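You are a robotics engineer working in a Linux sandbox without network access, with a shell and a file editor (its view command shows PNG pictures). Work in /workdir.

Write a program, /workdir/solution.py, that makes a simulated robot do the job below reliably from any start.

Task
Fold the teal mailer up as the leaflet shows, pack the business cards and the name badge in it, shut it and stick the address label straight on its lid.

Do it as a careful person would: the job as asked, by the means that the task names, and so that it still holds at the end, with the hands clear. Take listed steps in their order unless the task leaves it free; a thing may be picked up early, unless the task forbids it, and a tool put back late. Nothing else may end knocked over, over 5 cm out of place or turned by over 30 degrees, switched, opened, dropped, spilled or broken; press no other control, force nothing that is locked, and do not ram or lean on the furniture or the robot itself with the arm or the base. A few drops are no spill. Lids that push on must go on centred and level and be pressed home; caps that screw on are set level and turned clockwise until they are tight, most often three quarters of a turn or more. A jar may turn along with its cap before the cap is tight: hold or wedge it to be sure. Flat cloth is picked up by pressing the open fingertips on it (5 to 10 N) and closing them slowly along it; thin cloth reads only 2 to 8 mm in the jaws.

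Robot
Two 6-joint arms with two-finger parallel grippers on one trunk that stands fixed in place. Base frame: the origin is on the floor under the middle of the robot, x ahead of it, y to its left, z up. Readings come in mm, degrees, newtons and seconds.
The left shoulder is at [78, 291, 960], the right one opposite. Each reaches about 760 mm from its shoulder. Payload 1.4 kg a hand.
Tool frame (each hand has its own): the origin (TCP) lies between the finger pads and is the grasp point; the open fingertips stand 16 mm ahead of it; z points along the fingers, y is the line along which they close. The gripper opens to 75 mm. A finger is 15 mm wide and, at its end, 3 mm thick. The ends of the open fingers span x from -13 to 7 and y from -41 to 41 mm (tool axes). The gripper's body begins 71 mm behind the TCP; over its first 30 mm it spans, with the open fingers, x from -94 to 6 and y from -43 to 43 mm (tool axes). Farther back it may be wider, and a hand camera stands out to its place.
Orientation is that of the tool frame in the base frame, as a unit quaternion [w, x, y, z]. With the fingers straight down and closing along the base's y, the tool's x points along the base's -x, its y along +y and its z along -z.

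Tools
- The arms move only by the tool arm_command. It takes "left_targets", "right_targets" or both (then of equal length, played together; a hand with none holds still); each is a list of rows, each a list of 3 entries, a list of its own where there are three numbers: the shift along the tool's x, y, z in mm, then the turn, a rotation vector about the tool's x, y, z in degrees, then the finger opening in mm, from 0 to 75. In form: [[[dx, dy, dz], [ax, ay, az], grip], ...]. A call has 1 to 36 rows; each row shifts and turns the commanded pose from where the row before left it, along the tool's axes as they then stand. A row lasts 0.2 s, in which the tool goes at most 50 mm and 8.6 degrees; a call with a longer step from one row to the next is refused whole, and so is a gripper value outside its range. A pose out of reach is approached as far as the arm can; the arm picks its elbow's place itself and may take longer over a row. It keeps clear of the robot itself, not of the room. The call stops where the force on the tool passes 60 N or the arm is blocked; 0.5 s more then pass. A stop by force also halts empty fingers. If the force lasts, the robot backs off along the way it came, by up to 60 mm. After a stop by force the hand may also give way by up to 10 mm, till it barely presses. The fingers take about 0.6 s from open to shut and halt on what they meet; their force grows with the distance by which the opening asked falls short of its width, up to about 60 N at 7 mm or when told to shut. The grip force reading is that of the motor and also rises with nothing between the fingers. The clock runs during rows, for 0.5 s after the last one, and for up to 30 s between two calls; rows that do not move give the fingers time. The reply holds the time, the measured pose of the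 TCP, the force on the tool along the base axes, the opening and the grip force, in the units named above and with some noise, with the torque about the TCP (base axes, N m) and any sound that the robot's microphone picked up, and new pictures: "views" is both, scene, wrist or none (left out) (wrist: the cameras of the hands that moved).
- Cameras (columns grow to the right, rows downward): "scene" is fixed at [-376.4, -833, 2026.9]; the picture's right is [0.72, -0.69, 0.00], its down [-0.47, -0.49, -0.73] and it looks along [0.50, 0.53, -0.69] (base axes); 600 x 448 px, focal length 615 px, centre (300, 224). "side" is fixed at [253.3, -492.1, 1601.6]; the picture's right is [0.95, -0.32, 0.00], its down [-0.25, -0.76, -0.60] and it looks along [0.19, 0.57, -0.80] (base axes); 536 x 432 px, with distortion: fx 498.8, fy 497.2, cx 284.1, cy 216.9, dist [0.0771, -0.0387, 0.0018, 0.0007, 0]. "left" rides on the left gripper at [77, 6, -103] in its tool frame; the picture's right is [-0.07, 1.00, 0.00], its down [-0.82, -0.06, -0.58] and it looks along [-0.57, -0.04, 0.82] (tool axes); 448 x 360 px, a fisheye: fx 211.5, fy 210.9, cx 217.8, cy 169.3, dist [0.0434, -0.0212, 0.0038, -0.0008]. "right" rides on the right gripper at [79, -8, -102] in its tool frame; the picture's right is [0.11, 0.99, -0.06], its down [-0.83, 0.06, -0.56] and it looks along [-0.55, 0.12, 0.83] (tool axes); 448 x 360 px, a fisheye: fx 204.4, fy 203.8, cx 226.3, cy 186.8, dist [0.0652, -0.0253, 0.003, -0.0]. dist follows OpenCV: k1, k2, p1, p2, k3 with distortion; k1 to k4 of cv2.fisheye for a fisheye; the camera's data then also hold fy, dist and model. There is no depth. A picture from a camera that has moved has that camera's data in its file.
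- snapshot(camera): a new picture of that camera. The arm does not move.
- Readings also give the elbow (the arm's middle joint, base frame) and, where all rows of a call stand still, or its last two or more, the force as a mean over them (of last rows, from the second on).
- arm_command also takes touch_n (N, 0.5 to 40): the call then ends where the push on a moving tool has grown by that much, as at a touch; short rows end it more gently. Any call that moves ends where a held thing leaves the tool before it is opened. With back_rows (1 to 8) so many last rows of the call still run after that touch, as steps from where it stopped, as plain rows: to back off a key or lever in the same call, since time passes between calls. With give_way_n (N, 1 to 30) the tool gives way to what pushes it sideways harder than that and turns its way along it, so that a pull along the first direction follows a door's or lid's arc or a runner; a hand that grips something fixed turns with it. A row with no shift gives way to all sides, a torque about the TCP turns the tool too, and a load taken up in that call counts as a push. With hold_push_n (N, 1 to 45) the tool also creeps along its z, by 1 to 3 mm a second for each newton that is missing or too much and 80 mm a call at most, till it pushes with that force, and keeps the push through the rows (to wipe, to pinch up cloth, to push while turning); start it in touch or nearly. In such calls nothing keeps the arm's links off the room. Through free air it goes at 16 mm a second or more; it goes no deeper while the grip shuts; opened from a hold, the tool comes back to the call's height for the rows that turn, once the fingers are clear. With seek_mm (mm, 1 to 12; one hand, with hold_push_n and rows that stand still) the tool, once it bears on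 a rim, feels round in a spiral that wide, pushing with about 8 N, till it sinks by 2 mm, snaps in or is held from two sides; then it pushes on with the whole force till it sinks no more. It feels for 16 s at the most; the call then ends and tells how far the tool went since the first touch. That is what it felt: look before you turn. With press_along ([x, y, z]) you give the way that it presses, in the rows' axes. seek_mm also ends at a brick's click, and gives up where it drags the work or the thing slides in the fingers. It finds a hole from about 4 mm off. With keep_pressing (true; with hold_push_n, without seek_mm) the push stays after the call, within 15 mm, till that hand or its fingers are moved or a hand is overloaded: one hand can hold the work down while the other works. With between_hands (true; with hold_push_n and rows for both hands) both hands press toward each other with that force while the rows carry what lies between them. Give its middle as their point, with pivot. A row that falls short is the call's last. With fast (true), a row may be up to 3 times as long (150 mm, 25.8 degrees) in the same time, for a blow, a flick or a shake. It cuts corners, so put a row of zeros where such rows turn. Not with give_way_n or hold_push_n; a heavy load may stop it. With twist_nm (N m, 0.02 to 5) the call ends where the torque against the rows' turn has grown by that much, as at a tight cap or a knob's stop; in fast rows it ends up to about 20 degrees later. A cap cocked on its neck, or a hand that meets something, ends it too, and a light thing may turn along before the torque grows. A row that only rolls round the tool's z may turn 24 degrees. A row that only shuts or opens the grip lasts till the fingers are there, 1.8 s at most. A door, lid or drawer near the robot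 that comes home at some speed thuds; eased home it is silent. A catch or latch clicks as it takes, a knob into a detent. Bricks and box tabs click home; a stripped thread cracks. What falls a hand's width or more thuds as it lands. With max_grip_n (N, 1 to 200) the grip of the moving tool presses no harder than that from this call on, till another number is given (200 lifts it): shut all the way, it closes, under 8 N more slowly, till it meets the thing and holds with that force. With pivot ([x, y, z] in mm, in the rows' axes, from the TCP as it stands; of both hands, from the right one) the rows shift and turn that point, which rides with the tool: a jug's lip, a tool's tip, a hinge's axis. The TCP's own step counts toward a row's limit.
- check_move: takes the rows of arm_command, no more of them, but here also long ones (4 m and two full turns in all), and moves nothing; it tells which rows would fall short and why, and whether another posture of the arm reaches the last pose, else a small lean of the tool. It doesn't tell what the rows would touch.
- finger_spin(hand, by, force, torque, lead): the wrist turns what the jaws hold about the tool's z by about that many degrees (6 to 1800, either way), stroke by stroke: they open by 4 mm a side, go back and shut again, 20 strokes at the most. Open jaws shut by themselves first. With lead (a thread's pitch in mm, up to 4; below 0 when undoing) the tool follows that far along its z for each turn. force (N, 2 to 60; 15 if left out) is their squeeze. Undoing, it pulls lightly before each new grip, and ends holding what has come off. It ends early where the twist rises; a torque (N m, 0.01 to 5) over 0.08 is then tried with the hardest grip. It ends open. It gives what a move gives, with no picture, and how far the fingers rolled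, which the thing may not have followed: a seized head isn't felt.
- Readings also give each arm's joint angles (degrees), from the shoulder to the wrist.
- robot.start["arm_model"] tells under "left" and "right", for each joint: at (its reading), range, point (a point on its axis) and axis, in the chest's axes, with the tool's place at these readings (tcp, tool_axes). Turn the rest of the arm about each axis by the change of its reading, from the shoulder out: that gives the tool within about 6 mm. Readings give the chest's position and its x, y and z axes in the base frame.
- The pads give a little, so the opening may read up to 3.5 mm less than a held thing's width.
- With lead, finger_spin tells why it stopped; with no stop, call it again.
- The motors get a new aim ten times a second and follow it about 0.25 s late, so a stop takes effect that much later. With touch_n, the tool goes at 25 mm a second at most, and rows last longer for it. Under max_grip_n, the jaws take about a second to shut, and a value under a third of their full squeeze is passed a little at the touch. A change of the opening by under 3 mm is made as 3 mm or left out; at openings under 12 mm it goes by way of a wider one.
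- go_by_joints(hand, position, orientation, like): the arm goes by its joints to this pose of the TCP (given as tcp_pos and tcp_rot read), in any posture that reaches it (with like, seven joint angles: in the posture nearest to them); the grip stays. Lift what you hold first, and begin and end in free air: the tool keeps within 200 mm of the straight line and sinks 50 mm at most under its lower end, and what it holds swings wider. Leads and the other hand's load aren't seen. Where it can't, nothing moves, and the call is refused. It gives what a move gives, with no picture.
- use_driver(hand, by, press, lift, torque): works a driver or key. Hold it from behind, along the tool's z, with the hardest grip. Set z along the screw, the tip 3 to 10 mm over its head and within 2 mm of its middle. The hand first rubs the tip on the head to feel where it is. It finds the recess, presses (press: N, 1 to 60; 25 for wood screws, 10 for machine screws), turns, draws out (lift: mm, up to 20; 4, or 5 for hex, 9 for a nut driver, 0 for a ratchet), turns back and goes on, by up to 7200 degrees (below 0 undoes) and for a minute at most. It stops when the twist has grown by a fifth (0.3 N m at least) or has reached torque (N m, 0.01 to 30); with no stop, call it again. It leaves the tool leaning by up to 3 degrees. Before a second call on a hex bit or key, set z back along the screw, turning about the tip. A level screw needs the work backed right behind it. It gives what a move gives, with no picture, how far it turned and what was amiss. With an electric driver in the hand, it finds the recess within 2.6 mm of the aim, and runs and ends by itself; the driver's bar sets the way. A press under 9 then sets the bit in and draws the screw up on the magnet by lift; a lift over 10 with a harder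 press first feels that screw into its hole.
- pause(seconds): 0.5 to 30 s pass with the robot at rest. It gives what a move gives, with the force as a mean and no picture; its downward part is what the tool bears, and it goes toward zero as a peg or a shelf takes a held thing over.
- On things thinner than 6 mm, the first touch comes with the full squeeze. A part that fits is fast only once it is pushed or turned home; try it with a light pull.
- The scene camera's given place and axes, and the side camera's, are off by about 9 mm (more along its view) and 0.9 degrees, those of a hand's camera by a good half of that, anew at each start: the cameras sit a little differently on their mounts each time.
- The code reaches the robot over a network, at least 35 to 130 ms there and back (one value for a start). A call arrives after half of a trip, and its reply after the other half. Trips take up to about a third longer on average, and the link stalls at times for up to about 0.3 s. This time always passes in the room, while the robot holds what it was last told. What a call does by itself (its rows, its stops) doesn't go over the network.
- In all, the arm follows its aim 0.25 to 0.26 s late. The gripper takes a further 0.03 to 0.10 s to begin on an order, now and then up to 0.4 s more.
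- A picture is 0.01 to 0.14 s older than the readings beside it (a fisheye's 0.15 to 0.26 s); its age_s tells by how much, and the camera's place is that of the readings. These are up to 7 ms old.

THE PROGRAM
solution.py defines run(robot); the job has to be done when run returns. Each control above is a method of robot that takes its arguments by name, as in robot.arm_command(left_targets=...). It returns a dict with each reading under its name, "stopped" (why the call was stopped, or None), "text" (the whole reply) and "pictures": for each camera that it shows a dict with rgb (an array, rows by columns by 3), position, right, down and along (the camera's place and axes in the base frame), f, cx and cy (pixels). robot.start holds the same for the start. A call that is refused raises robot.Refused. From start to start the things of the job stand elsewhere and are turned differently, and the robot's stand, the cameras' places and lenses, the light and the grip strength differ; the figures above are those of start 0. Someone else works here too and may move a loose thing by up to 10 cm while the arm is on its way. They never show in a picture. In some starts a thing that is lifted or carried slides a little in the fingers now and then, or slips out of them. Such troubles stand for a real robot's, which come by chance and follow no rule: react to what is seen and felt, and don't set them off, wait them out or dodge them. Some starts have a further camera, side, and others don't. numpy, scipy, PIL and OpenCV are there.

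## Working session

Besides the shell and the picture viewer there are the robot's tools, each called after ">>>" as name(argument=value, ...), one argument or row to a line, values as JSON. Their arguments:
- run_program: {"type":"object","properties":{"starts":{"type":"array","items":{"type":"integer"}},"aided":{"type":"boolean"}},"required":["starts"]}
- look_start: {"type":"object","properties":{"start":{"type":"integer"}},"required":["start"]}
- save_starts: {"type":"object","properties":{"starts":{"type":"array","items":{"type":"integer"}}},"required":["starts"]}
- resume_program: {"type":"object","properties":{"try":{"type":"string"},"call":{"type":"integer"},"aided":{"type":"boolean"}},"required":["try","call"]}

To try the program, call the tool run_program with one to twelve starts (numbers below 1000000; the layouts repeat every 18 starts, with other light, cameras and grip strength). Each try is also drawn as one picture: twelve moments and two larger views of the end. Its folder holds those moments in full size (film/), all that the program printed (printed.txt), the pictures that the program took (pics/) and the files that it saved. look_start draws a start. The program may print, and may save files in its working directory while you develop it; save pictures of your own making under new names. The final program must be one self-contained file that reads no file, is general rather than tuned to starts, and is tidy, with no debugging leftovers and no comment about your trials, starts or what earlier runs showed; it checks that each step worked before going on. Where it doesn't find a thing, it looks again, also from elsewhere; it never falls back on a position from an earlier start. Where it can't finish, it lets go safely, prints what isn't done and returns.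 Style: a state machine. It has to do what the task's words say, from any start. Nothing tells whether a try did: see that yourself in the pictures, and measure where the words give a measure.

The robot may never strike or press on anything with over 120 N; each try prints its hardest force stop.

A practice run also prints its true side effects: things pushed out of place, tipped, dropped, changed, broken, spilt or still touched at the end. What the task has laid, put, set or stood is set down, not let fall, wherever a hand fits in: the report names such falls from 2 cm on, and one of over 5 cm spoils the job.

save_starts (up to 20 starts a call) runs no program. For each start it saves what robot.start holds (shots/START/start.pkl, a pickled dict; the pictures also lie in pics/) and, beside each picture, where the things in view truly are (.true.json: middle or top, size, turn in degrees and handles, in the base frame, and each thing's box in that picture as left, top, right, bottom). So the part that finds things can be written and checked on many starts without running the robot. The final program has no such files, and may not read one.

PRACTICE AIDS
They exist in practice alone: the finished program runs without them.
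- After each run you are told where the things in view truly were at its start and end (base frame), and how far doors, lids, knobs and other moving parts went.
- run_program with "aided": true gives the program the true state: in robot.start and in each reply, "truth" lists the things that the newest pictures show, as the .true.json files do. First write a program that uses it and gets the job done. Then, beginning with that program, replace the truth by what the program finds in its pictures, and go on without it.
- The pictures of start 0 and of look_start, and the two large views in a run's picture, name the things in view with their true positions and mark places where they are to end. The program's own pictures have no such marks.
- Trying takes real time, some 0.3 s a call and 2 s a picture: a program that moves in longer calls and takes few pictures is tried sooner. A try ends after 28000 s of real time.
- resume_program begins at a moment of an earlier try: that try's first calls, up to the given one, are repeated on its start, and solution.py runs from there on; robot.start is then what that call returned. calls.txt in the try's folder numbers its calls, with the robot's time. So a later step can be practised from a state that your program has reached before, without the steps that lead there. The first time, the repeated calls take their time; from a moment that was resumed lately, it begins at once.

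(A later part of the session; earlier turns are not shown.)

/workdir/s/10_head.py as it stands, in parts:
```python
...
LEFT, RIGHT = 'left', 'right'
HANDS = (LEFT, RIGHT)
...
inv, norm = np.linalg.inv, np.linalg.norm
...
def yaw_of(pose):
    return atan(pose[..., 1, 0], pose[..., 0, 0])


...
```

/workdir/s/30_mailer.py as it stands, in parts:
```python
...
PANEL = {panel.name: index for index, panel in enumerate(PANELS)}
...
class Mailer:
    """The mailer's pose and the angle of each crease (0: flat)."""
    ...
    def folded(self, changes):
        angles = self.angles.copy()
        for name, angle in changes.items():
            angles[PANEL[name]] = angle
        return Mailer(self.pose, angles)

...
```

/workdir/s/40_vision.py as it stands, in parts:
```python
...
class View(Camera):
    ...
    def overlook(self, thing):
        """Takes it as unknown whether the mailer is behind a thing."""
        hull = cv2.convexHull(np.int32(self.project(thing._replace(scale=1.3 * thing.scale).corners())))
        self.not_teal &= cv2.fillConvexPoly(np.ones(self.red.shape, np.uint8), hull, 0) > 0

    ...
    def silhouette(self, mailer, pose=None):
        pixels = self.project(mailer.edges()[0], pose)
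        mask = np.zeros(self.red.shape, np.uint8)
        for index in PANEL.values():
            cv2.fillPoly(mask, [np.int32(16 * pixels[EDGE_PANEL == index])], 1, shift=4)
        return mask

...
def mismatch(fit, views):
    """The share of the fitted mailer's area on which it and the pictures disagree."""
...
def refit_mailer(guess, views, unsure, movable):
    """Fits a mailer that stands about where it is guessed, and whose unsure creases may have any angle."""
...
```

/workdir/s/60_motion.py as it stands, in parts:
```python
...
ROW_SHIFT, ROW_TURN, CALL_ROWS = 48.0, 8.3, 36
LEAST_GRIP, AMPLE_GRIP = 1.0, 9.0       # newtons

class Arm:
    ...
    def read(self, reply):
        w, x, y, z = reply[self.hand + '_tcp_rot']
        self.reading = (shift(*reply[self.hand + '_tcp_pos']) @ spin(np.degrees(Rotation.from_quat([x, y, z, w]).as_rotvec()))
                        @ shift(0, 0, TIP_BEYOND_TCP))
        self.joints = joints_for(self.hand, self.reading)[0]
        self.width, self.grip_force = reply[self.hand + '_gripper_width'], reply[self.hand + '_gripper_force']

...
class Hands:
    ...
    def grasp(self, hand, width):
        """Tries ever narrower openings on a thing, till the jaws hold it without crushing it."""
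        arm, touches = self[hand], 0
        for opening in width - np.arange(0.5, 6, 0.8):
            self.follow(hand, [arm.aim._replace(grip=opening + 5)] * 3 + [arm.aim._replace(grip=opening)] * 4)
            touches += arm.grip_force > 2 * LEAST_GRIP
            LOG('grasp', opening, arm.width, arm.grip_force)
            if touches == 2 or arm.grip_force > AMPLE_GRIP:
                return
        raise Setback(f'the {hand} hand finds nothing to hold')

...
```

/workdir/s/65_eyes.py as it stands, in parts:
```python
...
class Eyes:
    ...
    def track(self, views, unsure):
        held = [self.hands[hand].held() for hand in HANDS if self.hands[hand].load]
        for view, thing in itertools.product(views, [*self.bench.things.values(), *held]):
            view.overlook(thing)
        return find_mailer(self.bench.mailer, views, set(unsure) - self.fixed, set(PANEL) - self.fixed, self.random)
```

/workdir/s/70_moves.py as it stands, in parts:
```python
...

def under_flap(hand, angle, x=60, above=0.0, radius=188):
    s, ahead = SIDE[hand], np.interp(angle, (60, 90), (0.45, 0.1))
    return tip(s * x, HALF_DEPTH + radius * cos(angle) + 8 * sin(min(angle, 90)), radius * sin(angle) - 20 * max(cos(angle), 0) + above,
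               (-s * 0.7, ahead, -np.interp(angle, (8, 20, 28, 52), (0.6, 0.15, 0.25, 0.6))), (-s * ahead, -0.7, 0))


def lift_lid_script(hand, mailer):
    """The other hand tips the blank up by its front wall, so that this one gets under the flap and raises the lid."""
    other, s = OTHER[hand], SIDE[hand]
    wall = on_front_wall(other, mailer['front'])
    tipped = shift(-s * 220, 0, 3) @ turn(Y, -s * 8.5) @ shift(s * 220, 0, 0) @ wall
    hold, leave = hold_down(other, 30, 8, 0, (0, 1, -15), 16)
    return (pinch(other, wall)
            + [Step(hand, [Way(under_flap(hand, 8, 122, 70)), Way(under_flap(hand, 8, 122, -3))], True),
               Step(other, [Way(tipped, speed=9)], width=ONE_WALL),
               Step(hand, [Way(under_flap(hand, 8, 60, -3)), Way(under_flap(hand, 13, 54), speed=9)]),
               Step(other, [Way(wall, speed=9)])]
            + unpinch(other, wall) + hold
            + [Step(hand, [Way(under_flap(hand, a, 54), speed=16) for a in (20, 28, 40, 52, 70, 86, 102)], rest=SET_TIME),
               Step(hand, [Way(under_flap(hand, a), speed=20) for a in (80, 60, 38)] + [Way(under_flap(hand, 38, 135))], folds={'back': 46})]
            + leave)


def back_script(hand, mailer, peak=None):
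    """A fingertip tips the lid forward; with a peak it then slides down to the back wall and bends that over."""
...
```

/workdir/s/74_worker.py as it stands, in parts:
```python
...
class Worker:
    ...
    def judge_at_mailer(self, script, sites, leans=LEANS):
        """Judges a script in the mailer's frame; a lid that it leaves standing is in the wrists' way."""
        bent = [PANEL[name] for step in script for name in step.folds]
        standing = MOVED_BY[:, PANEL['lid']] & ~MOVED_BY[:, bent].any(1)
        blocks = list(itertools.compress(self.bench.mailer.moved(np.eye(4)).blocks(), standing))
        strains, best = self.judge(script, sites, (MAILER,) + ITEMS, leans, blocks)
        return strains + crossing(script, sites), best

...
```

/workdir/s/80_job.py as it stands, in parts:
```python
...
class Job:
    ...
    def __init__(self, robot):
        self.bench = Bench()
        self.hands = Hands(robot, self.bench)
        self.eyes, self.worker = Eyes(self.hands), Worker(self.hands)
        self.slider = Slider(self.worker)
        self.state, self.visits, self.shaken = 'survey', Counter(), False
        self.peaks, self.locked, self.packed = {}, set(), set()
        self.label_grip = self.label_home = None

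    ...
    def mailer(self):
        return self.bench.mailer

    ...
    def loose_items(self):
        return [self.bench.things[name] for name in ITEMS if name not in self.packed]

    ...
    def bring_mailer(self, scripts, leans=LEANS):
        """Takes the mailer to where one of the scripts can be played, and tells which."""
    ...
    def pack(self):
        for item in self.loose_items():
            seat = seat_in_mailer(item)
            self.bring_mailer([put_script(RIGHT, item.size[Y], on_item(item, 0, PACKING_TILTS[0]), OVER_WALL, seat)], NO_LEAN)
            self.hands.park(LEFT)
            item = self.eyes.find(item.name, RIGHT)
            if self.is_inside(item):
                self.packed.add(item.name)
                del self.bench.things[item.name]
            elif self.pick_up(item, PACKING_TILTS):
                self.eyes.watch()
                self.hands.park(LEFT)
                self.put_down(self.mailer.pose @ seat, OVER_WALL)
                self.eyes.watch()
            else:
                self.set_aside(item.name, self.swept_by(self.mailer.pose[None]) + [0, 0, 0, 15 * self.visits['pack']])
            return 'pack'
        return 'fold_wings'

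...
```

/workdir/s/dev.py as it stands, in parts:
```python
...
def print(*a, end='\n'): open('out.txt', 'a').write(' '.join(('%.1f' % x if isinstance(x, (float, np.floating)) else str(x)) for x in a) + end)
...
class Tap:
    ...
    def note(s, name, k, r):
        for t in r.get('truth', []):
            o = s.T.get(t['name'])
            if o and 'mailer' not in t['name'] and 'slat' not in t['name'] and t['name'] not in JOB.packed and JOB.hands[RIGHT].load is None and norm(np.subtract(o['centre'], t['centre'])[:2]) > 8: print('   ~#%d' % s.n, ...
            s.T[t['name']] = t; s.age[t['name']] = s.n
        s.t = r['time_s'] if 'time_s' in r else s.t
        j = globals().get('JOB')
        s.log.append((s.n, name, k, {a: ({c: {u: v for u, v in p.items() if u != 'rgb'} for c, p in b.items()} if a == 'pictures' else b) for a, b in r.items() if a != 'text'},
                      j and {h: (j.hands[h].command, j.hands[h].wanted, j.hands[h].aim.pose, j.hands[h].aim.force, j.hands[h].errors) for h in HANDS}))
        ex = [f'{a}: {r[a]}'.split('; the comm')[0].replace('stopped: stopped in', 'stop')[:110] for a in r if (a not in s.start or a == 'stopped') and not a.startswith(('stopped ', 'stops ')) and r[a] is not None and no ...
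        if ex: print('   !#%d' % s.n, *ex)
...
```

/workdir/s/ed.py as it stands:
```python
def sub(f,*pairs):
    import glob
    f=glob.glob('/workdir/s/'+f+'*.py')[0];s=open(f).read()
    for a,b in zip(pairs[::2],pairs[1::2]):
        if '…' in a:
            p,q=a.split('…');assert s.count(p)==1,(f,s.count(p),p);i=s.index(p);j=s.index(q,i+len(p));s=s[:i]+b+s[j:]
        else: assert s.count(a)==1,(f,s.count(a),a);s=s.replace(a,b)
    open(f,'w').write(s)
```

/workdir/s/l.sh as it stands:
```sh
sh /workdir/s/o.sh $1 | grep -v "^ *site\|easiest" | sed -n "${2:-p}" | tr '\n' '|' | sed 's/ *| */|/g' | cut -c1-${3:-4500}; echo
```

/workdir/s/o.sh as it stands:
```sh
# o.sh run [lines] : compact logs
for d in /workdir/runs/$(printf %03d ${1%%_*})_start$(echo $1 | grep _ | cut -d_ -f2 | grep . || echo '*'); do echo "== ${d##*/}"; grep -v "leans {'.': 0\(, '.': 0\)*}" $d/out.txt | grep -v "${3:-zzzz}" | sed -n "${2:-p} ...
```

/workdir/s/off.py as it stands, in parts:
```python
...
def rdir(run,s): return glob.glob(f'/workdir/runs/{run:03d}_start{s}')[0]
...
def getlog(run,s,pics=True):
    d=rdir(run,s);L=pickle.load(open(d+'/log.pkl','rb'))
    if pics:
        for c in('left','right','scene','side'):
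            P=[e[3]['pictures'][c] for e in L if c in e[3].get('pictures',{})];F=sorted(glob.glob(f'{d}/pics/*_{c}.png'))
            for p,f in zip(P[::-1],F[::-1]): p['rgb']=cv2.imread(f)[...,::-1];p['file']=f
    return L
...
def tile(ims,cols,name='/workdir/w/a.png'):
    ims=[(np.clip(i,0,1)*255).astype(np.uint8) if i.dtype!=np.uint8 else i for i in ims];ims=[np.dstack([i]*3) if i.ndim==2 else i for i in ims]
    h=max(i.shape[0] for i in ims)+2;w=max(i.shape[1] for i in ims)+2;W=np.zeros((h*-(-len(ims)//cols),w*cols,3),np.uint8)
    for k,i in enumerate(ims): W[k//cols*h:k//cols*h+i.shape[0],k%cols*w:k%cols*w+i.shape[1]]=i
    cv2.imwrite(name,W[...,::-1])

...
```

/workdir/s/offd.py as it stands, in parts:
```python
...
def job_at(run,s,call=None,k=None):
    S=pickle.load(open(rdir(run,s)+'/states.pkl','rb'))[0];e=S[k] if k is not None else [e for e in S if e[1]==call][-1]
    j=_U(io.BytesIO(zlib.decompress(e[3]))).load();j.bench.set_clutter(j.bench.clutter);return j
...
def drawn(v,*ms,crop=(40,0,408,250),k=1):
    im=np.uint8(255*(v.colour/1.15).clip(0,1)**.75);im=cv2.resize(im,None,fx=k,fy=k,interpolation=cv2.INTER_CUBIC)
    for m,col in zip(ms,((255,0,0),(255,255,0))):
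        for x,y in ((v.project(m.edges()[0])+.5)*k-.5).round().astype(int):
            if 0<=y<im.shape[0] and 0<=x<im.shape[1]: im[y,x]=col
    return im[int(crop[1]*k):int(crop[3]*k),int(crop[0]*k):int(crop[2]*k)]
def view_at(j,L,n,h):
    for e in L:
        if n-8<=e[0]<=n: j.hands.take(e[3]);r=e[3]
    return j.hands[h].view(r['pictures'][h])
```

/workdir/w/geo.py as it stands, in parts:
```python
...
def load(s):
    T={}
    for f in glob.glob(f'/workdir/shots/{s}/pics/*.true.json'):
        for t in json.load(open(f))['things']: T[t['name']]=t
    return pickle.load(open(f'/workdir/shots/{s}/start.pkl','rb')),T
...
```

```bash
cd /workdir/s; sh l.sh 108_6 p 2500 | sed -E 's/ M-?[0-9]+,[^|]*//g'
```

```text
== 108_start6|#453 t865 pack|.458 r e0,0,1 w75.0|.461 r e0,1,3 w75.0|grasp 58.6 59.0 0.0|grasp 57.8 58.6 5.8|grasp 57.0 58.6 11.4|T 411,4,759/-95 fr=90 ba=88 lfe=90 lbe=90 lo=90 lt=96 li=84 rfe=90 rbe=90 ro=90 rt=88 ri=92|.472 r e0,-1,-1 w58.6|.474 r e-5,-2,-3 w58.5|.476 r e-2,0,1 w73.5|T 413,5,758/-95 rt=96|#480 t915 pack|#483 t923 pack|.489 r e0,1,1 w58.5|.492 r e0,0,2 w58.5|grasp 35.8 35.8 1.6|grasp 35.0 35.1 2.7|!#495 stop row 6 (right hand): the held thing left the tool|grasp 34.2 33.0 5.3|T 414,5,758/-95 rt=88|M [-0.8 -0.7 0.2] ?0.10|.503 r e0,1,0 w33.0|.505 r e-2,-2,-1 w33.0|.507 r e2,-1,-1 w50.1|T 413,5,758/-95 rt=96|M [-0 -1.3 0 ] ?0.11|#511 t976 pack|Not done: pack, fold wings, fold flap, shut, take label, stick label, press label, inspect|T 413,5,758/-95 ri=84|M [ 0.3 -1.3 0 ] ?0.17|T 413,5,758/-95 ri=92|M [0 0.2 0.1] ?0.15|T 413,5,758/-95|M [-0.9 -0.6 -0.1] ?0.08 fl=6|#528 t1052 real 169 cpu 55|
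```

```bash
cd /workdir/s; sed -i 's/touches += arm.grip_force > 2 \* LEAST_GRIP/touches += arm.grip_force > 2 * LEAST_GRIP/; s/^LEAST_GRIP, AMPLE_GRIP = 1.0, 9.0/LEAST_GRIP, AMPLE_GRIP = 0.7, 9.0/' 60_motion.py; sed -n '/^class View/,$p' 40_vision.py | grep -v '^$' | head -215
```

```text
class View(Camera):
    """A hand camera's picture, scaled so that the bench top is about 1."""
    def __init__(self, picture, white):
        super().__init__(picture)
        self.colour = (cv2.GaussianBlur(picture['rgb'].astype(np.float32), (0, 0), 0.6) + 6) / np.float32(white)
        self.red = self.colour[..., 0].copy()
        self.tealness = np.log(self.colour[..., 1:].min(-1) / self.red)
        self.teal = self.tealness > TEAL
        self.not_teal = (self.tealness < 0.15) & (self.red > 0.45)
    def overlook(self, thing):
        """Takes it as unknown whether the mailer is behind a thing."""
        hull = cv2.convexHull(np.int32(self.project(thing._replace(scale=1.3 * thing.scale).corners())))
        self.not_teal &= cv2.fillConvexPoly(np.ones(self.red.shape, np.uint8), hull, 0) > 0
    def evidence(self):
        """1 where the mailer is, -1 where it surely is not, 0 where something dark may hide it."""
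        return self.teal.astype(np.float32) - self.not_teal
    def silhouette(self, mailer, pose=None):
        pixels = self.project(mailer.edges()[0], pose)
        mask = np.zeros(self.red.shape, np.uint8)
        for index in PANEL.values():
            cv2.fillPoly(mask, [np.int32(16 * pixels[EDGE_PANEL == index])], 1, shift=4)
        return mask
    def across(self, points, along, outward, pose=None):
        """For points on edges: their pixels, the way across the edge, and pixels that way per mm."""
        pixels = self.project(points, pose)
        rates = np.stack([self.project(points + step, pose) - pixels for step in np.eye(3)], -1)
        normals = unit(np.einsum('nij,nj->ni', rates, along)[:, ::-1] * [1, -1])
        gains = np.einsum('ni,nij->nj', normals, rates)
        sense = np.sign((gains * outward).sum(1))[:, None]
        return pixels, normals * sense, gains * sense
    def relief(self, mailer, known, pose):
        """A picture that steps at every edge of the card, blanked where the known panels have theirs."""
        points = mailer.edges()[0][known[EDGE_PANEL]]
        unhidden = mailer.depths(place(pose), points - place(pose), ALL_PANELS[known]).min(0) > 0.99
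        relief = np.log(np.maximum(self.colour[..., 1:].mean(-1) - self.red, 0) + 0.04)
        for pixel in np.int32(np.round(self.project(points[unhidden & EDGE_IS_CUT[known[EDGE_PANEL]]], pose))):
            cv2.circle(relief, pixel.tolist(), 2, np.nan, -1)
        return relief
    def edge_support(self, relief, mailer, panels, pose):
        """How clearly the unhidden cut edges of these panels show, also against the mailer itself."""
        points, outward, faces = (part[EDGE_IS_CUT & panels[EDGE_PANEL]] for part in mailer.edges(place(pose)))
        along = np.cross(faces, outward)
        pixels, normals, _ = self.across(points, along, outward, pose)
        stretch = self.project(points + along * 1.4, pose) - pixels
        spots = pixels + stretch * np.reshape([-1, 0, 1], (3, 1, 1))
        steps = (sample(relief, spots + normals, np.nan) - sample(relief, spots - normals, np.nan)).mean(0)
        unhidden = mailer.depths(place(pose), points - place(pose)).min(0) > 0.99
        return np.nansum((np.minimum(np.abs(steps), 0.45) - 0.2) * norm(stretch, axis=1) * unhidden)
    def outline_misses(self, mailer, reach, pose):
        """How far the teal outline lies from the model's: points, panels, gains and misses."""
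        points, outward, faces = mailer.edges(place(pose))
        pixels, normals, gains = self.across(points, np.cross(faces, outward), outward, pose)
        beyond = np.maximum(norm(gains, axis=1) * 3.5, 2.5)[:, None] * normals
        mask = self.silhouette(mailer, pose)
        free = np.flatnonzero(sample(mask, pixels + beyond, 1) + sample(mask, pixels + 1.8 * beyond, 1) < 0.3)
        steps = np.arange(-reach - 2, reach + 2.1, 0.5)
        lines = pixels[:, None] + steps[:, None] * normals[:, None]
        teal, red = sample(self.tealness, lines)[free], sample(self.red, lines)[free]
        rise = red[:, 5:-3] - red[:, 3:-5]
        fitting = rise * (teal[:, :-8] > TEAL) * (teal[:, 8:] < 0.2) * (red[:, 8:] > np.maximum(1.6 * red[:, :-8], 0.38))
        found, misses = peaks(fitting, rise, steps[4:-4], 0.05)
        free = free[found]
        return points[free], EDGE_PANEL[free], gains[free], misses[found] - BLUR
def peaks(scores, profiles, steps, least):
    """For each row: whether its best score is a real peak, and where it is, to a part of a step."""
    best, rows = scores.argmax(1), np.arange(len(scores))
    inner = best.clip(1, len(steps) - 2)
    a, b, c = (profiles[rows, inner + k] for k in (-1, 0, 1))
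    part = np.clip(0.5 * (a - c) / np.minimum(a - 2 * b + c, -1e-5), -1, 1)
    return (scores[rows, best] > least) & (best == inner), steps[inner] + part * (steps[1] - steps[0])
def robust_step(gains, misses, state, spread, scale, noise):
    """One Gauss-Newton step that discounts misses far over scale; also gives the information."""
    step = np.zeros(len(state))
    for _ in range(4):
        weights = 1 / (1 + ((misses - gains @ step) / scale) ** 2) / noise ** 2
        information = gains.T @ (gains * weights[:, None])
        step = np.linalg.solve(information + np.diag(spread ** -2.0),
                               gains.T @ (weights * misses) - state / spread ** 2)
    return step, information
Fit = namedtuple('Fit', 'mailer cameras information support')
def fit_mailer(guess, views, pose_spread, angle_spread, camera_spread, reaches, noise=1.0):
    """Fits the mailer's pose, its creases and the cameras' poses to its outline in the views."""
    own = 6 + len(PANELS)
    spread = np.maximum(np.r_[pose_spread, np.zeros(len(PANELS)) + angle_spread,
                              np.tile(camera_spread, len(views))], 1e-3)
    state = np.zeros(len(spread))
    mailer, cameras = guess, [view.pose for view in views]
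    for reach in reaches:
        axes = np.einsum('nij,nj->ni', mailer.frames[:, :3, :3], HINGE_AXES)
        hinges = place(mailer.frames @ shift(*HINGES.T))
        rows, misses = [], []
        for k, (view, camera) in enumerate(zip(views, cameras)):
            points, panels, gains, miss = view.outline_misses(mailer, reach, camera)
            row = np.zeros((len(miss), len(state)))
            row[:, :6] = np.c_[gains, np.radians(np.cross(points - place(mailer.pose), gains))]
            row[:, 6:own] = np.radians((np.cross(points[:, None] - hinges, gains[:, None]) * axes).sum(-1)) * MOVED_BY[panels]
            row[:, own + 6 * k:own + 6 * k + 6] = -np.c_[gains, np.radians(np.cross(points - place(camera), gains))]
            rows.append(row)
            misses.append(miss)
        rows, misses = np.vstack(rows), np.concatenate(misses)
        step, information = robust_step(rows, misses, state, spread, max(reach / 5, 0.5), noise * max(reach / 3, 1))
        state += step
        mailer = Mailer(nudge(guess.pose, state), guess.angles + state[6:own])
        cameras = [nudge(view.pose, state[own + 6 * k:]) for k, view in enumerate(views)]
    return Fit(mailer, cameras, information, int((np.abs(misses - rows @ step) < 1).sum()))
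def seek_crease(mailer, name, expected, views, cameras):
    """The mailer with one crease at the angle that suits the pictures best."""
    def score(angle):
        trial = mailer.folded({name: angle})
        return sum(cv2.sumElems(evidence * view.silhouette(trial, camera))[0] + 40 * view.edge_support(relief, trial, moving, camera)
                   for view, camera, evidence, relief in sights) - abs(angle - expected)
    moving = MOVED_BY[:, PANEL[name]]
    sights = [(view, camera, view.evidence(), view.relief(mailer, ~moving, camera)) for view, camera in zip(views, cameras)]
    rough = max(np.r_[mailer[name], -24:124:3], key=score)
    return mailer.folded({name: max(rough + np.arange(-2, 3), key=score)})
def seek_pose(mailer, views, random):
    """The mailer, shifted and turned on the bench to where most of it falls on teal."""
    points, moves = mailer.moved(np.eye(4)).edges()[0][::6], np.zeros((1, 3))
    evidences = [cv2.GaussianBlur(view.evidence(), (0, 0), 2) for view in views]
    for spread in (70, 30, 14, 7, 3):
        moves = random.choice(moves, 3000) + random.normal(0, [spread, spread, spread / 3], (3000, 3))
        poses = shift(moves[:, 0], moves[:, 1], 0) @ mailer.pose @ turn(Z, moves[:, 2])
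        scores = sum(sample(evidence, view.project(carry(poses, points))).sum(1) for view, evidence in zip(views, evidences))
        moves = moves[np.argsort(-scores)[:30]]
    return mailer.moved(poses[scores.argmax()])
def mismatch(fit, views):
    """The share of the fitted mailer's area on which it and the pictures disagree."""
    wrong = area = 0
    for view, camera in zip(views, fit.cameras):
        mask = view.silhouette(fit.mailer, camera) > 0
        patches, _ = ndimage.label(ndimage.binary_fill_holes(ndimage.binary_opening(view.teal)))
        seen = np.isin(patches, patches[mask & (patches > 0)])
        wrong += ndimage.binary_opening((seen & ~mask) | (mask & ~seen & view.not_teal), iterations=2).sum()
        area += (mask & seen).sum()
    return (wrong + 100) / (area + 100)
def by_size(creases):
    return sorted(creases, key=lambda name: (-MOVED_BY[:, PANEL[name]].sum(), name))
def refit_mailer(guess, views, unsure, movable):
    """Fits a mailer that stands about where it is guessed, and whose unsure creases may have any angle."""
    def fitted(mailer, slack, reaches):
        fit = fit_mailer(mailer, views, [slack, slack, 0.5, 0.3, 0.3, slack / 2], np.where(free, 4, 0.5), [1] * 3 + [0.25] * 3, reaches)
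        level = shift(*place(fit.mailer.pose)[:2], place(guess.pose)[Z]) @ turn(Z, yaw_of(fit.mailer.pose))
        angles = np.where(free & (loose | (np.abs(fit.mailer.angles - guess.angles) > 12)), fit.mailer.angles, guess.angles)
        return fit._replace(mailer=Mailer(level, angles), cameras=level @ inv(fit.mailer.pose) @ fit.cameras)
    free, loose = (np.isin(list(PANEL), list(names)) for names in (movable, [*unsure, 'front', 'back', 'lid']))
    fit = fitted(guess, 12, (16, 12, 8, 5, 3))
    for slack, reaches in ((12, (16, 12, 8, 5, 3)), (5, (8, 5, 3, 3))):
        mailer = fit.mailer
        for name in by_size(unsure):
            mailer = seek_crease(mailer, name, guess[name], views, fit.cameras)
        fit = fitted(mailer, slack, reaches)
    return fit
def find_mailer(guess, views, unsure, movable, random):
    """The mailer as the views show it and its mismatch; the search widens while that is large."""
    def attempts():
        yield guess, unsure
        yield seek_pose(guess, views, random), unsure
        yield guess, movable
        for name in by_size(movable)[:1]:
            for angle in (guess[name], 55, 25, 0, 90):
                yield seek_pose(guess.folded({name: angle}), views, random), movable
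    best = (np.inf, guess)
    for start, creases in attempts():
        fit = refit_mailer(start, views, creases, movable)
        error = mismatch(fit, views)
        if error < best[0] - 0.015:
            best = (error, fit.mailer)
        if error < 0.04:
            break
    return best
def find_blank(view, height):
    """The flat blank's rough pose on a level at this height, and the share of it that is seen."""
    cell, half = 6.0, 44
    xs, ys = np.arange(-60, 1000, cell), np.arange(-800, 800, cell)
    seen = sample(view.evidence(), view.project(level_points(xs, ys, height)))
    best = (-1, None)
    for yaw in range(0, 360, 4):
        centred = turn(Z, yaw) @ inv(shift(*BLANK_MIDDLE))
        shape = np.zeros((2 * half + 1, 2 * half + 1), np.float32)
        for panel in PANELS:
            corners = np.asarray(panel.corners) @ centred[:2, :2].T + centred[:2, 3]
            cv2.fillPoly(shape, [np.int32(16 * (corners[:, ::-1] / cell + half))], 1, shift=4)
        scores = cv2.matchTemplate(seen, 2 * shape - cv2.dilate(shape, disc(3)), cv2.TM_CCORR) / shape.sum()
        i, j = np.unravel_index(scores.argmax(), scores.shape)
        if scores[i, j] > best[0]:
            best = (scores[i, j], shift(xs[i + half], ys[j + half], height) @ centred)
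    return best
Sighting = namedtuple('Sighting', 'camera information support')
def sight_blank(view, blank):
    """The camera's pose in the frame of the flat blank, which lies roughly at this pose."""
    fit = fit_mailer(Mailer(blank), [view], np.zeros(6), 0, [15] * 3 + [4] * 3, (16, 12, 8, 5, 3, 3))
    rotation = np.kron(np.eye(2), blank[:3, :3])
    return Sighting(inv(blank) @ fit.cameras[0], rotation.T @ fit.information[-6:, -6:] @ rotation, fit.support)
def fingertip_pixels(views, expected):
    """Where the open fingertips show in a hand's pictures: they stay dark in all of them."""
    green = np.percentile([view.colour[..., 1] for view in views], 85, axis=0)
    right = unit(expected[1] - expected[0])
    down = np.array([-right[1], right[0]])
    offsets = np.arange(-30, 30, 0.2)
    tips = []
    for middle in expected:
        pixels = middle + offsets[:, None, None] * down + offsets[None, :, None] * right
        patch = sample(green, pixels)
        parts, _ = ndimage.label(patch < (np.percentile(patch, 3) + np.percentile(patch[:150], 50)) / 2)
        rows, columns = np.nonzero(parts == 1 + np.bincount(parts.ravel())[1:].argmax())
        end = rows < rows.min() + 12
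        tips.append(middle + offsets[rows.min()] * down + offsets[columns[end]].mean() * right)
    return np.array(tips)
```

```bash
cd /workdir/s; sed -n 1,30p off.py | grep -n -A12 "def getlog" | cut -c1-220; cat tk.py | cut -c1-260
```

```text
7:def getlog(run,s,pics=True):
8-    d=rdir(run,s);L=pickle.load(open(d+'/log.pkl','rb'))
9-    if pics:
10-        for c in('left','right','scene','side'):
11-            P=[e[3]['pictures'][c] for e in L if c in e[3].get('pictures',{})];F=sorted(glob.glob(f'{d}/pics/*_{c}.png'))
12-            for p,f in zip(P[::-1],F[::-1]): p['rgb']=cv2.imread(f)[...,::-1];p['file']=f
13-    return L
14-def getviews(L,arms=None):
15-    arms=arms or {h:Arm(h,L[0][3]) for h in HANDS};V=[];T={}
16-    for n,name,k,r,_ in L:
17-        for t in r.get('truth',[]): T[t['name']]=t
18-        for h in HANDS:
19-            if h+'_tcp_pos' in r: arms[h].read(r)
# tk.py pattern stride offset: runs the tracker on saved cases
import sys;exec(open('offd.py').read())
C=cases(sys.argv[1])[int(sys.argv[3])::int(sys.argv[2])];R=[];t0=time.time()
for c in C:
    if c['truth'] is None: continue
    V=case_views(c);g,t=Mailer(*c['guess']),Mailer(*c['truth']);u=[n for n in c['unsure'] if n!='floor']
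    fx={'floor'}|{n for h in HANDS if g[h+' outer']>85 and t[h+' outer']>85 and (h+' outer' not in u or len(u)>5) for n in locked_side(h)}
    mm,m=find_mailer(g,V,set(u)-fx,set(PANEL)-fx,np.random.default_rng(0));k='*%.2f'%mm;e=np.r_[place(m.pose-t.pose)[:2],wrap(yaw_of(m.pose)-yaw_of(t.pose))];R.append((c['id'],e,m.angles-t.angles,mm,(m.pose,m.angles)))
    bad=['%s %d>%d/%d'%(SHORT(n),g[n],m[n],t[n]) for n in PANEL if abs(m[n]-t[n])>(7 if 'top' not in n and 'inner' not in n else 999)]
    if bad or norm(e[:2])>4 or abs(e[2])>1.5 or mm>.06: print(c['id'],c['state'][-5:],len(u),e.round(1),k,*bad)
E=np.array([r[1] for r in R]);print(len(R),'pose p50/p90',np.percentile(abs(E),(50,90),axis=0).ravel(),'mm',np.percentile([r[3] for r in R],(50,90)),'t',round((time.time()-t0)/len(R),1))
print(*['%s %.0f'%(SHORT(n),v) for n,v in zip(PANEL,np.percentile(abs(np.array([r[2] for r in R])),90,axis=0))])
pickle.dump(R,open(f'/tmp/tk{sys.argv[3]}.pkl','wb'))
```

```bash
cd /workdir/s; cat > mm.py <<'E'
# mm.py threshold run_start[:from]... : shows where tracks mismatch
import sys;exec(open('offd.py').read())
ims=[]
for a in sys.argv[2:]:
    a,_,lo=a.partition(':');run,s=map(int,a.split('_'));L=getlog(run,s);S,T=pickle.load(open(rdir(run,s)+'/states.pkl','rb'))
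    for ns,u,g,t,st in T:
        if ns[0]<int(lo or 0) or len(ims)>=8: continue
        j=job_at(run,s,k=[k for k,e in enumerate(S) if e[1]<ns[0]][-1]);V=[]
        for n in ns:
            h=list([e for e in L if e[0]==n][0][3]['pictures'])[0];V.append(view_at(j,L,n,h))
        for v in V:
            for th in j.bench.things.values(): v.overlook(th)
        fit=refit_mailer(Mailer(*(t or g)),V,set(),set(PANEL)-j.eyes.fixed);m=mismatch(fit,V)
        if m>float(sys.argv[1]):
            print(a,ns,st,round(m,2))
            for v,c in zip(V,fit.cameras):
                mask=v.silhouette(fit.mailer,c)>0;P,_=ndimage.label(ndimage.binary_fill_holes(ndimage.binary_opening(v.teal)));seen=np.isin(P,P[mask&(P>0)])
                w=ndimage.binary_opening((seen&~mask)|(mask&~seen&v.not_teal),iterations=2)
                if w.sum()>250:
                    im=drawn(v,crop=(0,0,448,360));im[w&~ndimage.binary_erosion(w)]=(255,0,0);ims.append(im[:250,90:360])
tile(ims,4)
E
python3 mm.py 0.09 108_6 105_7:490
```

```text
108_6 [479, 480] pack 0.11
108_6 [499] pack 0.1
108_6 [510, 511] pack 0.16
108_6 [517, 518] pack 0.12
108_6 [521, 522] pack 0.1
```

View /workdir/w/a.png

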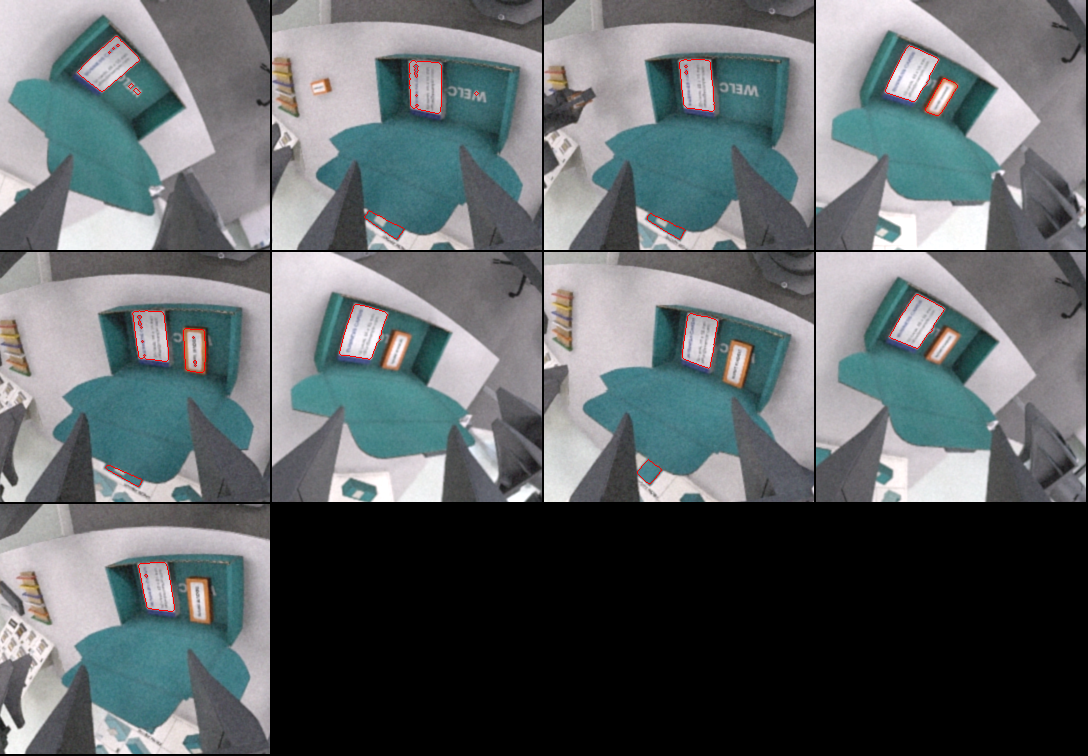

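```bash
cd /workdir/s; sed -n 1,16p 50_bench.py | grep -n "things"; cat > /tmp/e.py <<'E'
from ed import sub
sub('65', "        for view, thing in itertools.product(views, [*self.bench.things.values(), *held]):", "        packed = [item._replace(pose=self.bench.mailer.pose @ item.pose) for item in self.bench.packed.values()]\n        for view, thing in itertools.product(views, [*self.bench.things.values(), *held, *packed]):")
sub('80', "self.peaks, self.locked, self.packed = {}, set(), set()", "self.peaks, self.locked = {}, set()",
"if name not in self.packed]", "if name not in self.bench.packed]",
"                self.packed.add(item.name)\n", "                self.bench.packed[item.name] = item._replace(pose=inv(self.mailer.pose) @ item.pose)\n")
import re
s=open('50_bench.py').read();m=re.search(r'\n.*self\.things\b.*= .*\n',s);open('50_bench.py','w').write(s[:m.end()]+"        self.packed = {}                # the items in the mailer, posed in its frame\n"+s[m.end():])
E
PYTHONPATH=. python3 /tmp/e.py; sed -i 's/JOB.packed/JOB.bench.packed/' dev.py; sed -n 5,16p 50_bench.py; sh l.sh 105_5 '/fold_back/,/fold_ears/p' 9000 | tr '|' '\n' | grep -v '^\.' | tr '\n' '|'; sh o.sh 105_2 | tr '|' '\n' | sed -n '/#144/,/fold_front/p' | grep -v '^ \.' | cut -c1-60| tr '\n' '|'
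```

```text
GRID = level_points(GRID_X, GRID_Y, 0)
LOW_CLUTTER, TALL_CLUTTER = 40, 320     # heights taken for what lies in front and stands at the back
BACK_OF_BENCH = 375
MAILER = 'mailer'


class Bench:
    """What is known of the bench: its top, and all that stands on it."""

    def __init__(self):
        self.corner = shift(200, 800, SHOULDER[LEFT][Z] - 200)      # front left, x pointing back
        self.mailer = None
#202 t370 fold_back|T 386,19,756/-96 rfe=-8|#234 t433 fold_back|T 379,36,756/-93|#263 t494 fold_back|T 370,55,756/-89|#296 t558 fold_back|T 392,0,756/-90|T 383,10,756/-97 fr=82 ba=44 rfe=0|#338 t642 fold_back|T 381,8,756/-98 ba=89 lbe=-7 rfe=-7 rbe=-7|#357 t692 fold_back|#357 t692 fold_ears|||#144 t229 lay_out_blank| site 1 [371.2 26.6 746.2] -83.2 21.3 | easiest 180 30 6.5| ~#155 business cards [ 488 -233 791] -18 2| aside business cards [ 410 -545 763.1] 32.9 24.2| easiest 180 20 0.0| aside name badge [ 365 -275 761.1] 35.8 26.6| T 525,170,746/111 | T 525,170,746/111 |#208 t342 lay_out_blank| site 1 [374.7 -3 746.2] -83.2 13.1 | T 521,168,746/112 | T 521,168,746/112 |#233 t390 lay_out_blank| site 1 [374.7 -3 746.2] -83.2 13.1 | ~#247 name badge [ 362 -299 752] -11 0| T 452,-20,746/169 | T 452,-21,746/169 |#258 t430 lay_out_blank| site 1 [374.7 -3 746.2] -83.2 13.1 | easiest 180 20 0.0| aside name badge [ 395 -620 761.1] 58.4 14.2| T 454,-9,746/170 | T 454,-9,746/170 |#297 t492 lay_out_blank| site 1 [374.7 -3 746.2] -83.2 13.1 | T 457,-3,746/171 |#311 t515 lay_out_blank| site 1 [374.7 -3 746.2] -83.2 13.1 | T 457,4,746/174 |#324 t536 lay_out_blank| site 1 [374.7 -3 746.2] -83.2 13.1 | T 424,42,746/-134 | T 424,42,746/-134 |#351 t581 lay_out_blank| site 1 [374.7 -3 746.2] -83.2 13.1 | T 378,-6,746/-83 |#368 t608 lay_out_blank| site 1 [376.6 -5.1 746.2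] -82.8 2.0 [ 4.3 2 4 6 8 10 12 14 | T 378,-6,746/-83 fr=68|#392 t665 lay_out_blank|#392 t665 fold_front|
```

```bash
cd /workdir/s; grep -n "packed" [0-9]*.py | cut -c1-90; cat 76_shove.py; sh l.sh 105_5 '/#202/,/#263/p' 9000 | tr '|' '\n' | head -15 | tr '\n' '|';echo;  sh l.sh 105_5 '/#296/,/#338/p' 9000 | tr '|' '\n' | tail -17 | tr '\n' '|'
```

```text
50_bench.py:18:        self.packed = {}                # the items in the mailer, posed in
65_eyes.py:173:        packed = [item._replace(pose=self.bench.mailer.pose @ item.pose) fo
65_eyes.py:174:        for view, thing in itertools.product(views, [*self.bench.things.val
80_job.py:76:        return [self.bench.things[name] for name in ITEMS if name not in self
80_job.py:352:                self.bench.packed[item.name] = item._replace(pose=inv(self.m
# ------------------------------------------------------------------------- sliding the flat blank

# Inside corners of the blank's outline: where a fingertip sits, and where it comes down beside it.
NOOKS = np.array([[(s * x, y, 0) for x, y in nook] for s in (-1, 1) for nook in
                  (((151, -59.5), (166, -71)), ((151, 59.5), (166, 73)), ((113, 116), (138, 125)), ((92, 222), (108, 232)))])
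NOOK_PAIRS = np.array([pair for a, b in ((0, 1), (1, 0), (2, 2), (0, 2), (2, 0), (0, 3), (3, 0)) for pair in ((a, b + 4), (b + 4, a))])
SPOTS = np.array([[(x, y, 2)] * 2 for x, y in ((-150, 0), (150, 0), (-70, -80), (70, -80), (-70, 190), (70, 190), (0, 245), (0, 40))], float)
SPOT_PAIRS = np.argwhere(norm(SPOTS[:, None, 0] - SPOTS[:, 0], axis=-1) > 200)
RIM = EDGE_POINTS[::5]


def pushing(hand, points):
    """Poses for shut fingertips on the bench, as upright as the reach allows."""
    out = points - SHOULDER[hand]
    tilt = np.interp(norm(out[..., :2], axis=-1), (250, 450, 680), (-10, 6, 48))
    return shift(*np.moveaxis(points, -1, 0)) @ turn(Z, atan(out[..., Y], out[..., X])) @ turn(Y, 180 - tilt) @ shift(-3, 0, 0)


class Slider:
    """Moves the flat blank with two fingertips, set into opposite inside corners of its outline or else pressed on it."""
    DRAG = 1.4

    def __init__(self, worker):
        self.worker, self.hands, self.bench = worker, worker.hands, worker.bench

    def hardship(self, poses):
        """For each of these poses of the blank: the cost of passing it, and the room at each pair of corners."""
        bench, ground = self.bench, GRID + [0, 0, self.bench.height + 5]

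        def on_map(values, points):
            return sample(values, ((points[..., :2] - GRID[0, 0, :2]) / CELL)[..., ::-1], values.min())

        fixed = bench.distance(ground, (MAILER,) + ITEMS)
        rim, nooks, landings = carry(poses, RIM), carry(poses, NOOKS[:, 0]), carry(poses, NOOKS[:, 1])
        rooms = [(nooks[:, NOOK_PAIRS[:, 0], Y] - nooks[:, NOOK_PAIRS[:, 1], Y] - 110) / 3]
        for k, hand in enumerate(HANDS):
            room = np.min([fixed - 40, bench.inset(ground) - 26, 655 - norm((ground - SHOULDER[hand])[..., :2], axis=-1)], 0)
            rooms.append(np.minimum(on_map(room, nooks), on_map(room, landings))[:, NOOK_PAIRS[:, k]])
        return (1 + 0.02 * np.maximum(28 - on_map(fixed, rim).min(1), 0) ** 2
                + 0.03 * np.clip(25 - on_map(bench.distance(ground, (MAILER,)), rim).min(1), 0, 25)
                + np.maximum(90 - bench.inset(place(poses @ shift(*BLANK_BALANCE))), 0)), np.float32(np.min(rooms, 0))

    def path(self, goal):
        """Poses of the blank, from where it lies to the goal."""
        axes = np.arange(300, 641, 20.0), np.arange(-340, 341, 20.0), np.arange(0, 360, 10.0)
        states = np.stack(np.meshgrid(*axes, indexing='ij'), -1)
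        index, states = np.arange(states.size // 3).reshape(states.shape[:3]), states.reshape(-1, 3)

        def poses_of(states):
            return shift(states[:, 0], states[:, 1], place(goal)[Z]) @ turn(Z, states[:, 2]) @ inv(shift(*BLANK_MIDDLE))

        def lengths(steps):
            return norm(np.c_[steps[:, :2], 2.8 * wrap(steps[:, 2])], axis=1)

        hardship, rooms = (np.concatenate(parts) for parts in zip(*(self.hardship(poses_of(part)) for part in np.array_split(states, 12))))
        sources = np.tile(index.ravel(), 27)
        targets = np.concatenate([np.roll(index, step, (0, 1, 2)).ravel() for step in itertools.product((-1, 0, 1), repeat=3)])
        spans = lengths(states[targets] - states[sources])
        costs = spans * (hardship[sources] + hardship[targets] + np.maximum(-np.minimum(rooms[sources], rooms[targets]).max(1), 0))
        graph = csr_matrix((costs[spans < 50], (sources[spans < 50], targets[spans < 50])))
        ends = np.array([np.r_[place(pose @ shift(*BLANK_MIDDLE))[:2], yaw_of(pose)] for pose in (self.bench.mailer.pose, goal)])
        first, last = (lengths(states - end).argmin() for end in ends)
        toward = csgraph.dijkstra(graph, indices=last, return_predecessors=True)[1]
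        chain = [first]
        while chain[-1] != last:
            chain.append(toward[chain[-1]])
        course = np.vstack([ends[:1], states[chain[1:-1]], ends[1:]])
        course[:, 2] = np.unwrap(course[:, 2], period=360)
        for _ in range(3):
            course[1:-1] = (course[:-2] + course[1:-1] + course[2:]) / 3
        return poses_of(course)

    def stroke(self, path, holds):
        """For the pair of holds that follows the path farthest: each hand's poses, from its landing on; or None."""
        options = []
        for pair in holds:
            tracks = {hand: pushing(hand, np.vstack([carry(path[0], [landing]), carry(path, [seat])[:, 0]]) - UP)
                      for hand, (seat, landing) in zip(HANDS, pair)}
            rooms = [sphere_gap(*(body_spheres(hand, joints_for(hand, tracks[hand])[0], 0) for hand in HANDS)) - 25]
            for hand, poses in tracks.items():
                rooms += [20 - self.worker.strains(hand, shift(0, 0, 5) @ poses, 0, (MAILER,)), self.bench.inset(place(poses)) - 10]
            room = np.minimum.accumulate(np.min(rooms, 0))
            options.append(((room > 0).sum(), room[room > 0].sum(), tracks))
        count, _, tracks = max(options, key=lambda option: option[:2])
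        return {hand: poses[:count] for hand, poses in tracks.items()} if count >= 3 else None

    def slide(self, path):
        hands, tracks, bearing, squeeze = self.hands, self.stroke(path, NOOKS[NOOK_PAIRS]), 1.8, 0.8
        if tracks is None:
            tracks, bearing, squeeze = self.stroke(path[:5], SPOTS[SPOT_PAIRS]), 5, 0
        if tracks is None:
            raise Setback('the blank offers the fingertips no hold')
        for hand in HANDS:
            hands.make_way(hand, shift(0, 0, 35) @ tracks[hand][0])
        for hand in sorted(HANDS, key=lambda hand: SIDE[hand] * place(tracks[hand][0])[Y]):
            hands.go(hand, shift(0, 0, 35) @ tracks[hand][0], 0)
        hands.together({hand: [Way(poses[0]), Way(poses[0], force=down(bearing))] for hand, poses in tracks.items()})
        urge = {hand: np.zeros(3) for hand in HANDS}
        count = len(tracks[LEFT])
        for k in list(range(1, count)) + [count - 1] * 2:
            inward = {hand: unit(place(tracks[OTHER[hand]][k] - tracks[hand][k])) for hand in HANDS}
            hands.together({hand: [Way(poses[k], 0, urge[hand] + down(bearing) + squeeze * inward[hand]
                                       + self.DRAG * unit(place(poses[k] - poses[k - 1])), 9)] for hand, poses in tracks.items()})
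            lags = {hand: place(tracks[hand][k] - hands[hand].pose) * [1, 1, 0] for hand in HANDS}
            caged = np.clip(np.mean([lags[hand] @ inward[hand] for hand in HANDS]), -5, 5)
            for hand in HANDS:
                urge[hand] = np.clip(urge[hand] + 0.07 * (lags[hand] - caged * inward[hand]), -2.5, 2.5)
        hands.together({hand: [Way(poses[-1]), Way(shift(*(8 * UP - 6 * inward[hand])) @ poses[-1]),
                               Way(shift(*(50 * UP - 10 * inward[hand])) @ poses[-1], speed=20)] for hand, poses in tracks.items()})
        self.bench.mailer = self.bench.mailer.moved(path[count - 2])


#202 t370 fold_front|#202 t370 fold_back|.206 l e0,-3,-1 w1.3 M1,-3/0/0 lfe=-8 rfe=-8|.211 r e0,-1,-2 w0.0 M1,-4/0/0 lfe=-8|.213 l e-1,-4,-1 w1.3 M-2,-6/-1/9 fr=83 lfe=-8|.215 r e4,5,-4 w0.0 M-5,-11/1/8 lfe=-8 rw=-7|.217 l e-3,-8,-1 w1.3 M-4,-9/1/7 fr=95 lfe=-8 rw=4|.219 l e1,-3,1 w26.2 M-14,-11/4/0 lfe=-8|.223 l e-1,0,0 w0.0 M-12,-9/4/0 lfe=-8|.225 r e-1,-1,-2 w0.0 M-12,-9/4/0 lfe=-8 rfe=-8|.228 r e-1,-1,-3 w0.0 M-12,-9/4/0 ba=-0 lfe=-8 rfe=-8|.230 l e1,0,1 w0.0 M-12,-9/4/0 ba=-0 lfe=-8 rfe=-8|T 386,19,756/-96 rfe=-8|#234 t433 fold_back|.237 l e-1,-1,0 w1.3 M1,-2/0/0 lfe=-8 rfe=-8|
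.301 l e-1,-3,-1 w1.3 M57,21/-1/2 lfe=-7 rfe=-7|.303 l e0,-1,1 w26.2 M57,21/-1/0 lfe=-7 rfe=-7|T 392,0,756/-90|.310 l e0,-1,0 w1.3 M0,-1/1/0 lfe=-7 rfe=-7|.315 r e-1,3,0 w0.0 M0,-1/1/0 lfe=-7|.317 l e-2,-2,0 w1.3 M-2,-3/1/9 lfe=-7|.319 r e5,6,-1 w0.0 M-8,-10/1/7 lfe=-7 rw=-5|.321 l e-3,-7,0 w1.3 M-5,-7/2/6 fr=94 lfe=-7|.323 l e0,-1,0 w26.2 M-7,-8/2/5 lfe=-7|.327 l e-2,-2,-1 w0.0 M-7,-7/3/0 ba=7 LID=5 lfe=-7|.329 r e4,12,-2 w0.0 M-12,-8/-7/0 ba=88 LID=8 lfe=-7|.332 r e-1,1,-2 w0.0 M-12,-8/-8/0 lfe=-7|.334 l e-1,0,0 w0.0 M-10,-9/-8/0 lfe=-7|T 383,10,756/-97 fr=82 ba=44 rfe=0|#338 t642 fold_back|||
```

```bash
cd /workdir/s; grep -n "flap" 30_mailer.py | head -3 | cut -c1-230;grep -n "wing" 30_mailer.py | head -2 | cut -c1-230; for d in ../runs/099_* ../runs/105_*; do sed -n '/fold_back/,/fold_ears/p' $d/out.txt | grep -E '^ +\.' | sed -E 's/^ +\.[0-9]+ //; s/ (lfe|rfe|fr|lbe|rbe)=[-0-9]+//g; s/ w[0-9.]+//' | awk '/\/(8|9|10)( |$)/ && !n {n=5; next} n>0 {if(n==5||n==3) printf "%s | ", $0; n--; if(!n) printf " ;; "}'; echo ${d##*/}; done
```

```text
23:        Panel('flap', 'lid', (0, 220.7, 0), forward,
26:    wing = [(92.6, 115.5), (104, 118), (116, 126), (128, 140), (140, 158), (140, 198.5), (92.6, 216)]
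29:                ('front ear', 'front', ear * [1, -1]), ('back ear', 'back', ear), ('wing', 'lid', wing),
099_start1
099_start14
099_start17
099_start3
099_start4
099_start9
l e-7,7,0  M9,-8/0/8 | r e0,1,0  M6,-4/-1/6 |  ;; 105_start10
r e7,6,-1  M-9,-6/1/7  | l e2,-2,1  M-8,-4/2/5  |  ;; 105_start2
r e4,5,-4  M-5,-11/1/8 rw=-7 | l e1,-3,1  M-14,-11/4/0 |  ;; r e5,7,-1  M-3,-9/1/8 rw=-5 | l e0,-1,1  M-17,-11/4/0 |  ;; r e6,6,-4  M-3,-10/1/8 rw=-6 | l e1,-1,1  M-19,-12/3/0 |  ;; r e5,6,-1  M-8,-10/1/7 rw=-5 | l e0,-1,0  M-7,-8/2/5 |  ;; 105_start5
r e6,4,-1  M-8,-9/1/8 ba=2 lo=1 rw=-5 | l e1,0,2  M-7,-5/1/6 ba=2 lo=0 |  ;; 105_start6
r e7,7,0  M-9,-7/1/7 | l e2,0,1  M-9,-5/2/5 |  ;; 105_start7
r e13,9,1  M-12,-8/3/7 | l e1,1,-1  M-13,-7/3/3 |  ;; 105_start8
```

```bash
cd /workdir/s; sed -n 24p 30_mailer.py; cat > /tmp/a.py <<'E'
exec(open('offd.py').read())
LOG=lambda *a:None
src=open('70_moves.py').read();f=src[src.index('def under_flap'):src.index('def lift_lid')]
for run,s,c in ((99,17,162),(99,9,None),(99,4,None),(105,5,202),(105,8,None)):
    S=pickle.load(open(rdir(run,s)+'/states.pkl','rb'))[0]
    j=job_at(run,s,c) if c else job_at(run,s,k=[k for k,e in enumerate(S) if e[2]=='fold_back'][0]);j.bench.packed={};j.bench.mailer=j.mailer.folded({'front':88});o=[]
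    for a in (0.45,0.36,0.28):
        exec(f.replace("np.interp(angle, (60, 90), (0.45, 0.1))",f"np.interp(angle, (13,28,60, 90), ({a},0.45,0.45, 0.1))"))
        sc=[lift_lid_script(h,j.mailer)+back_script(h,j.mailer.folded({'back':40}),152) for h in (RIGHT,LEFT)];R=[]
        j.carry_mailer=R.append;k=j.bring_mailer(sc);P=R[0] if R else j.mailer.pose;t,l=j.worker.judge_at_mailer(lift_lid_script((RIGHT,LEFT)[k],j.mailer),P)
        o.append('%s %d,%d/%d c%d %s'%('RL'[k],P[0,3],P[1,3],yaw_of(P),t,[int(l[h]) for h in HANDS]))
    print(s,*o,sep=' | ')
E
python3 /tmp/a.py
```

```text
              both_halves([(87, 220.7), (87, 252), (85, 261), (78, 269), (68, 272.5)]))]
17 | R 425,-192/-106 c0 [0, 0] | R 425,-192/-106 c0 [0, 0] | R 425,-192/-106 c3 [0, -6]
9 | R 440,96/-98 c0 [0, 0] | R 440,96/-98 c3 [0, -6] | R 440,96/-98 c7 [0, -12]
4 | R 438,0/-89 c3 [0, -6] | R 438,0/-89 c7 [0, -12] | R 438,0/-89 c10 [0, -18]
5 | R 391,6/-100 c0 [0, 0] | R 391,6/-100 c0 [0, 0] | R 391,6/-100 c0 [0, 0]
8 | R 358,78/-78 c3 [0, -6] | R 358,78/-78 c3 [0, -6] | R 358,78/-78 c7 [0, -12]
```

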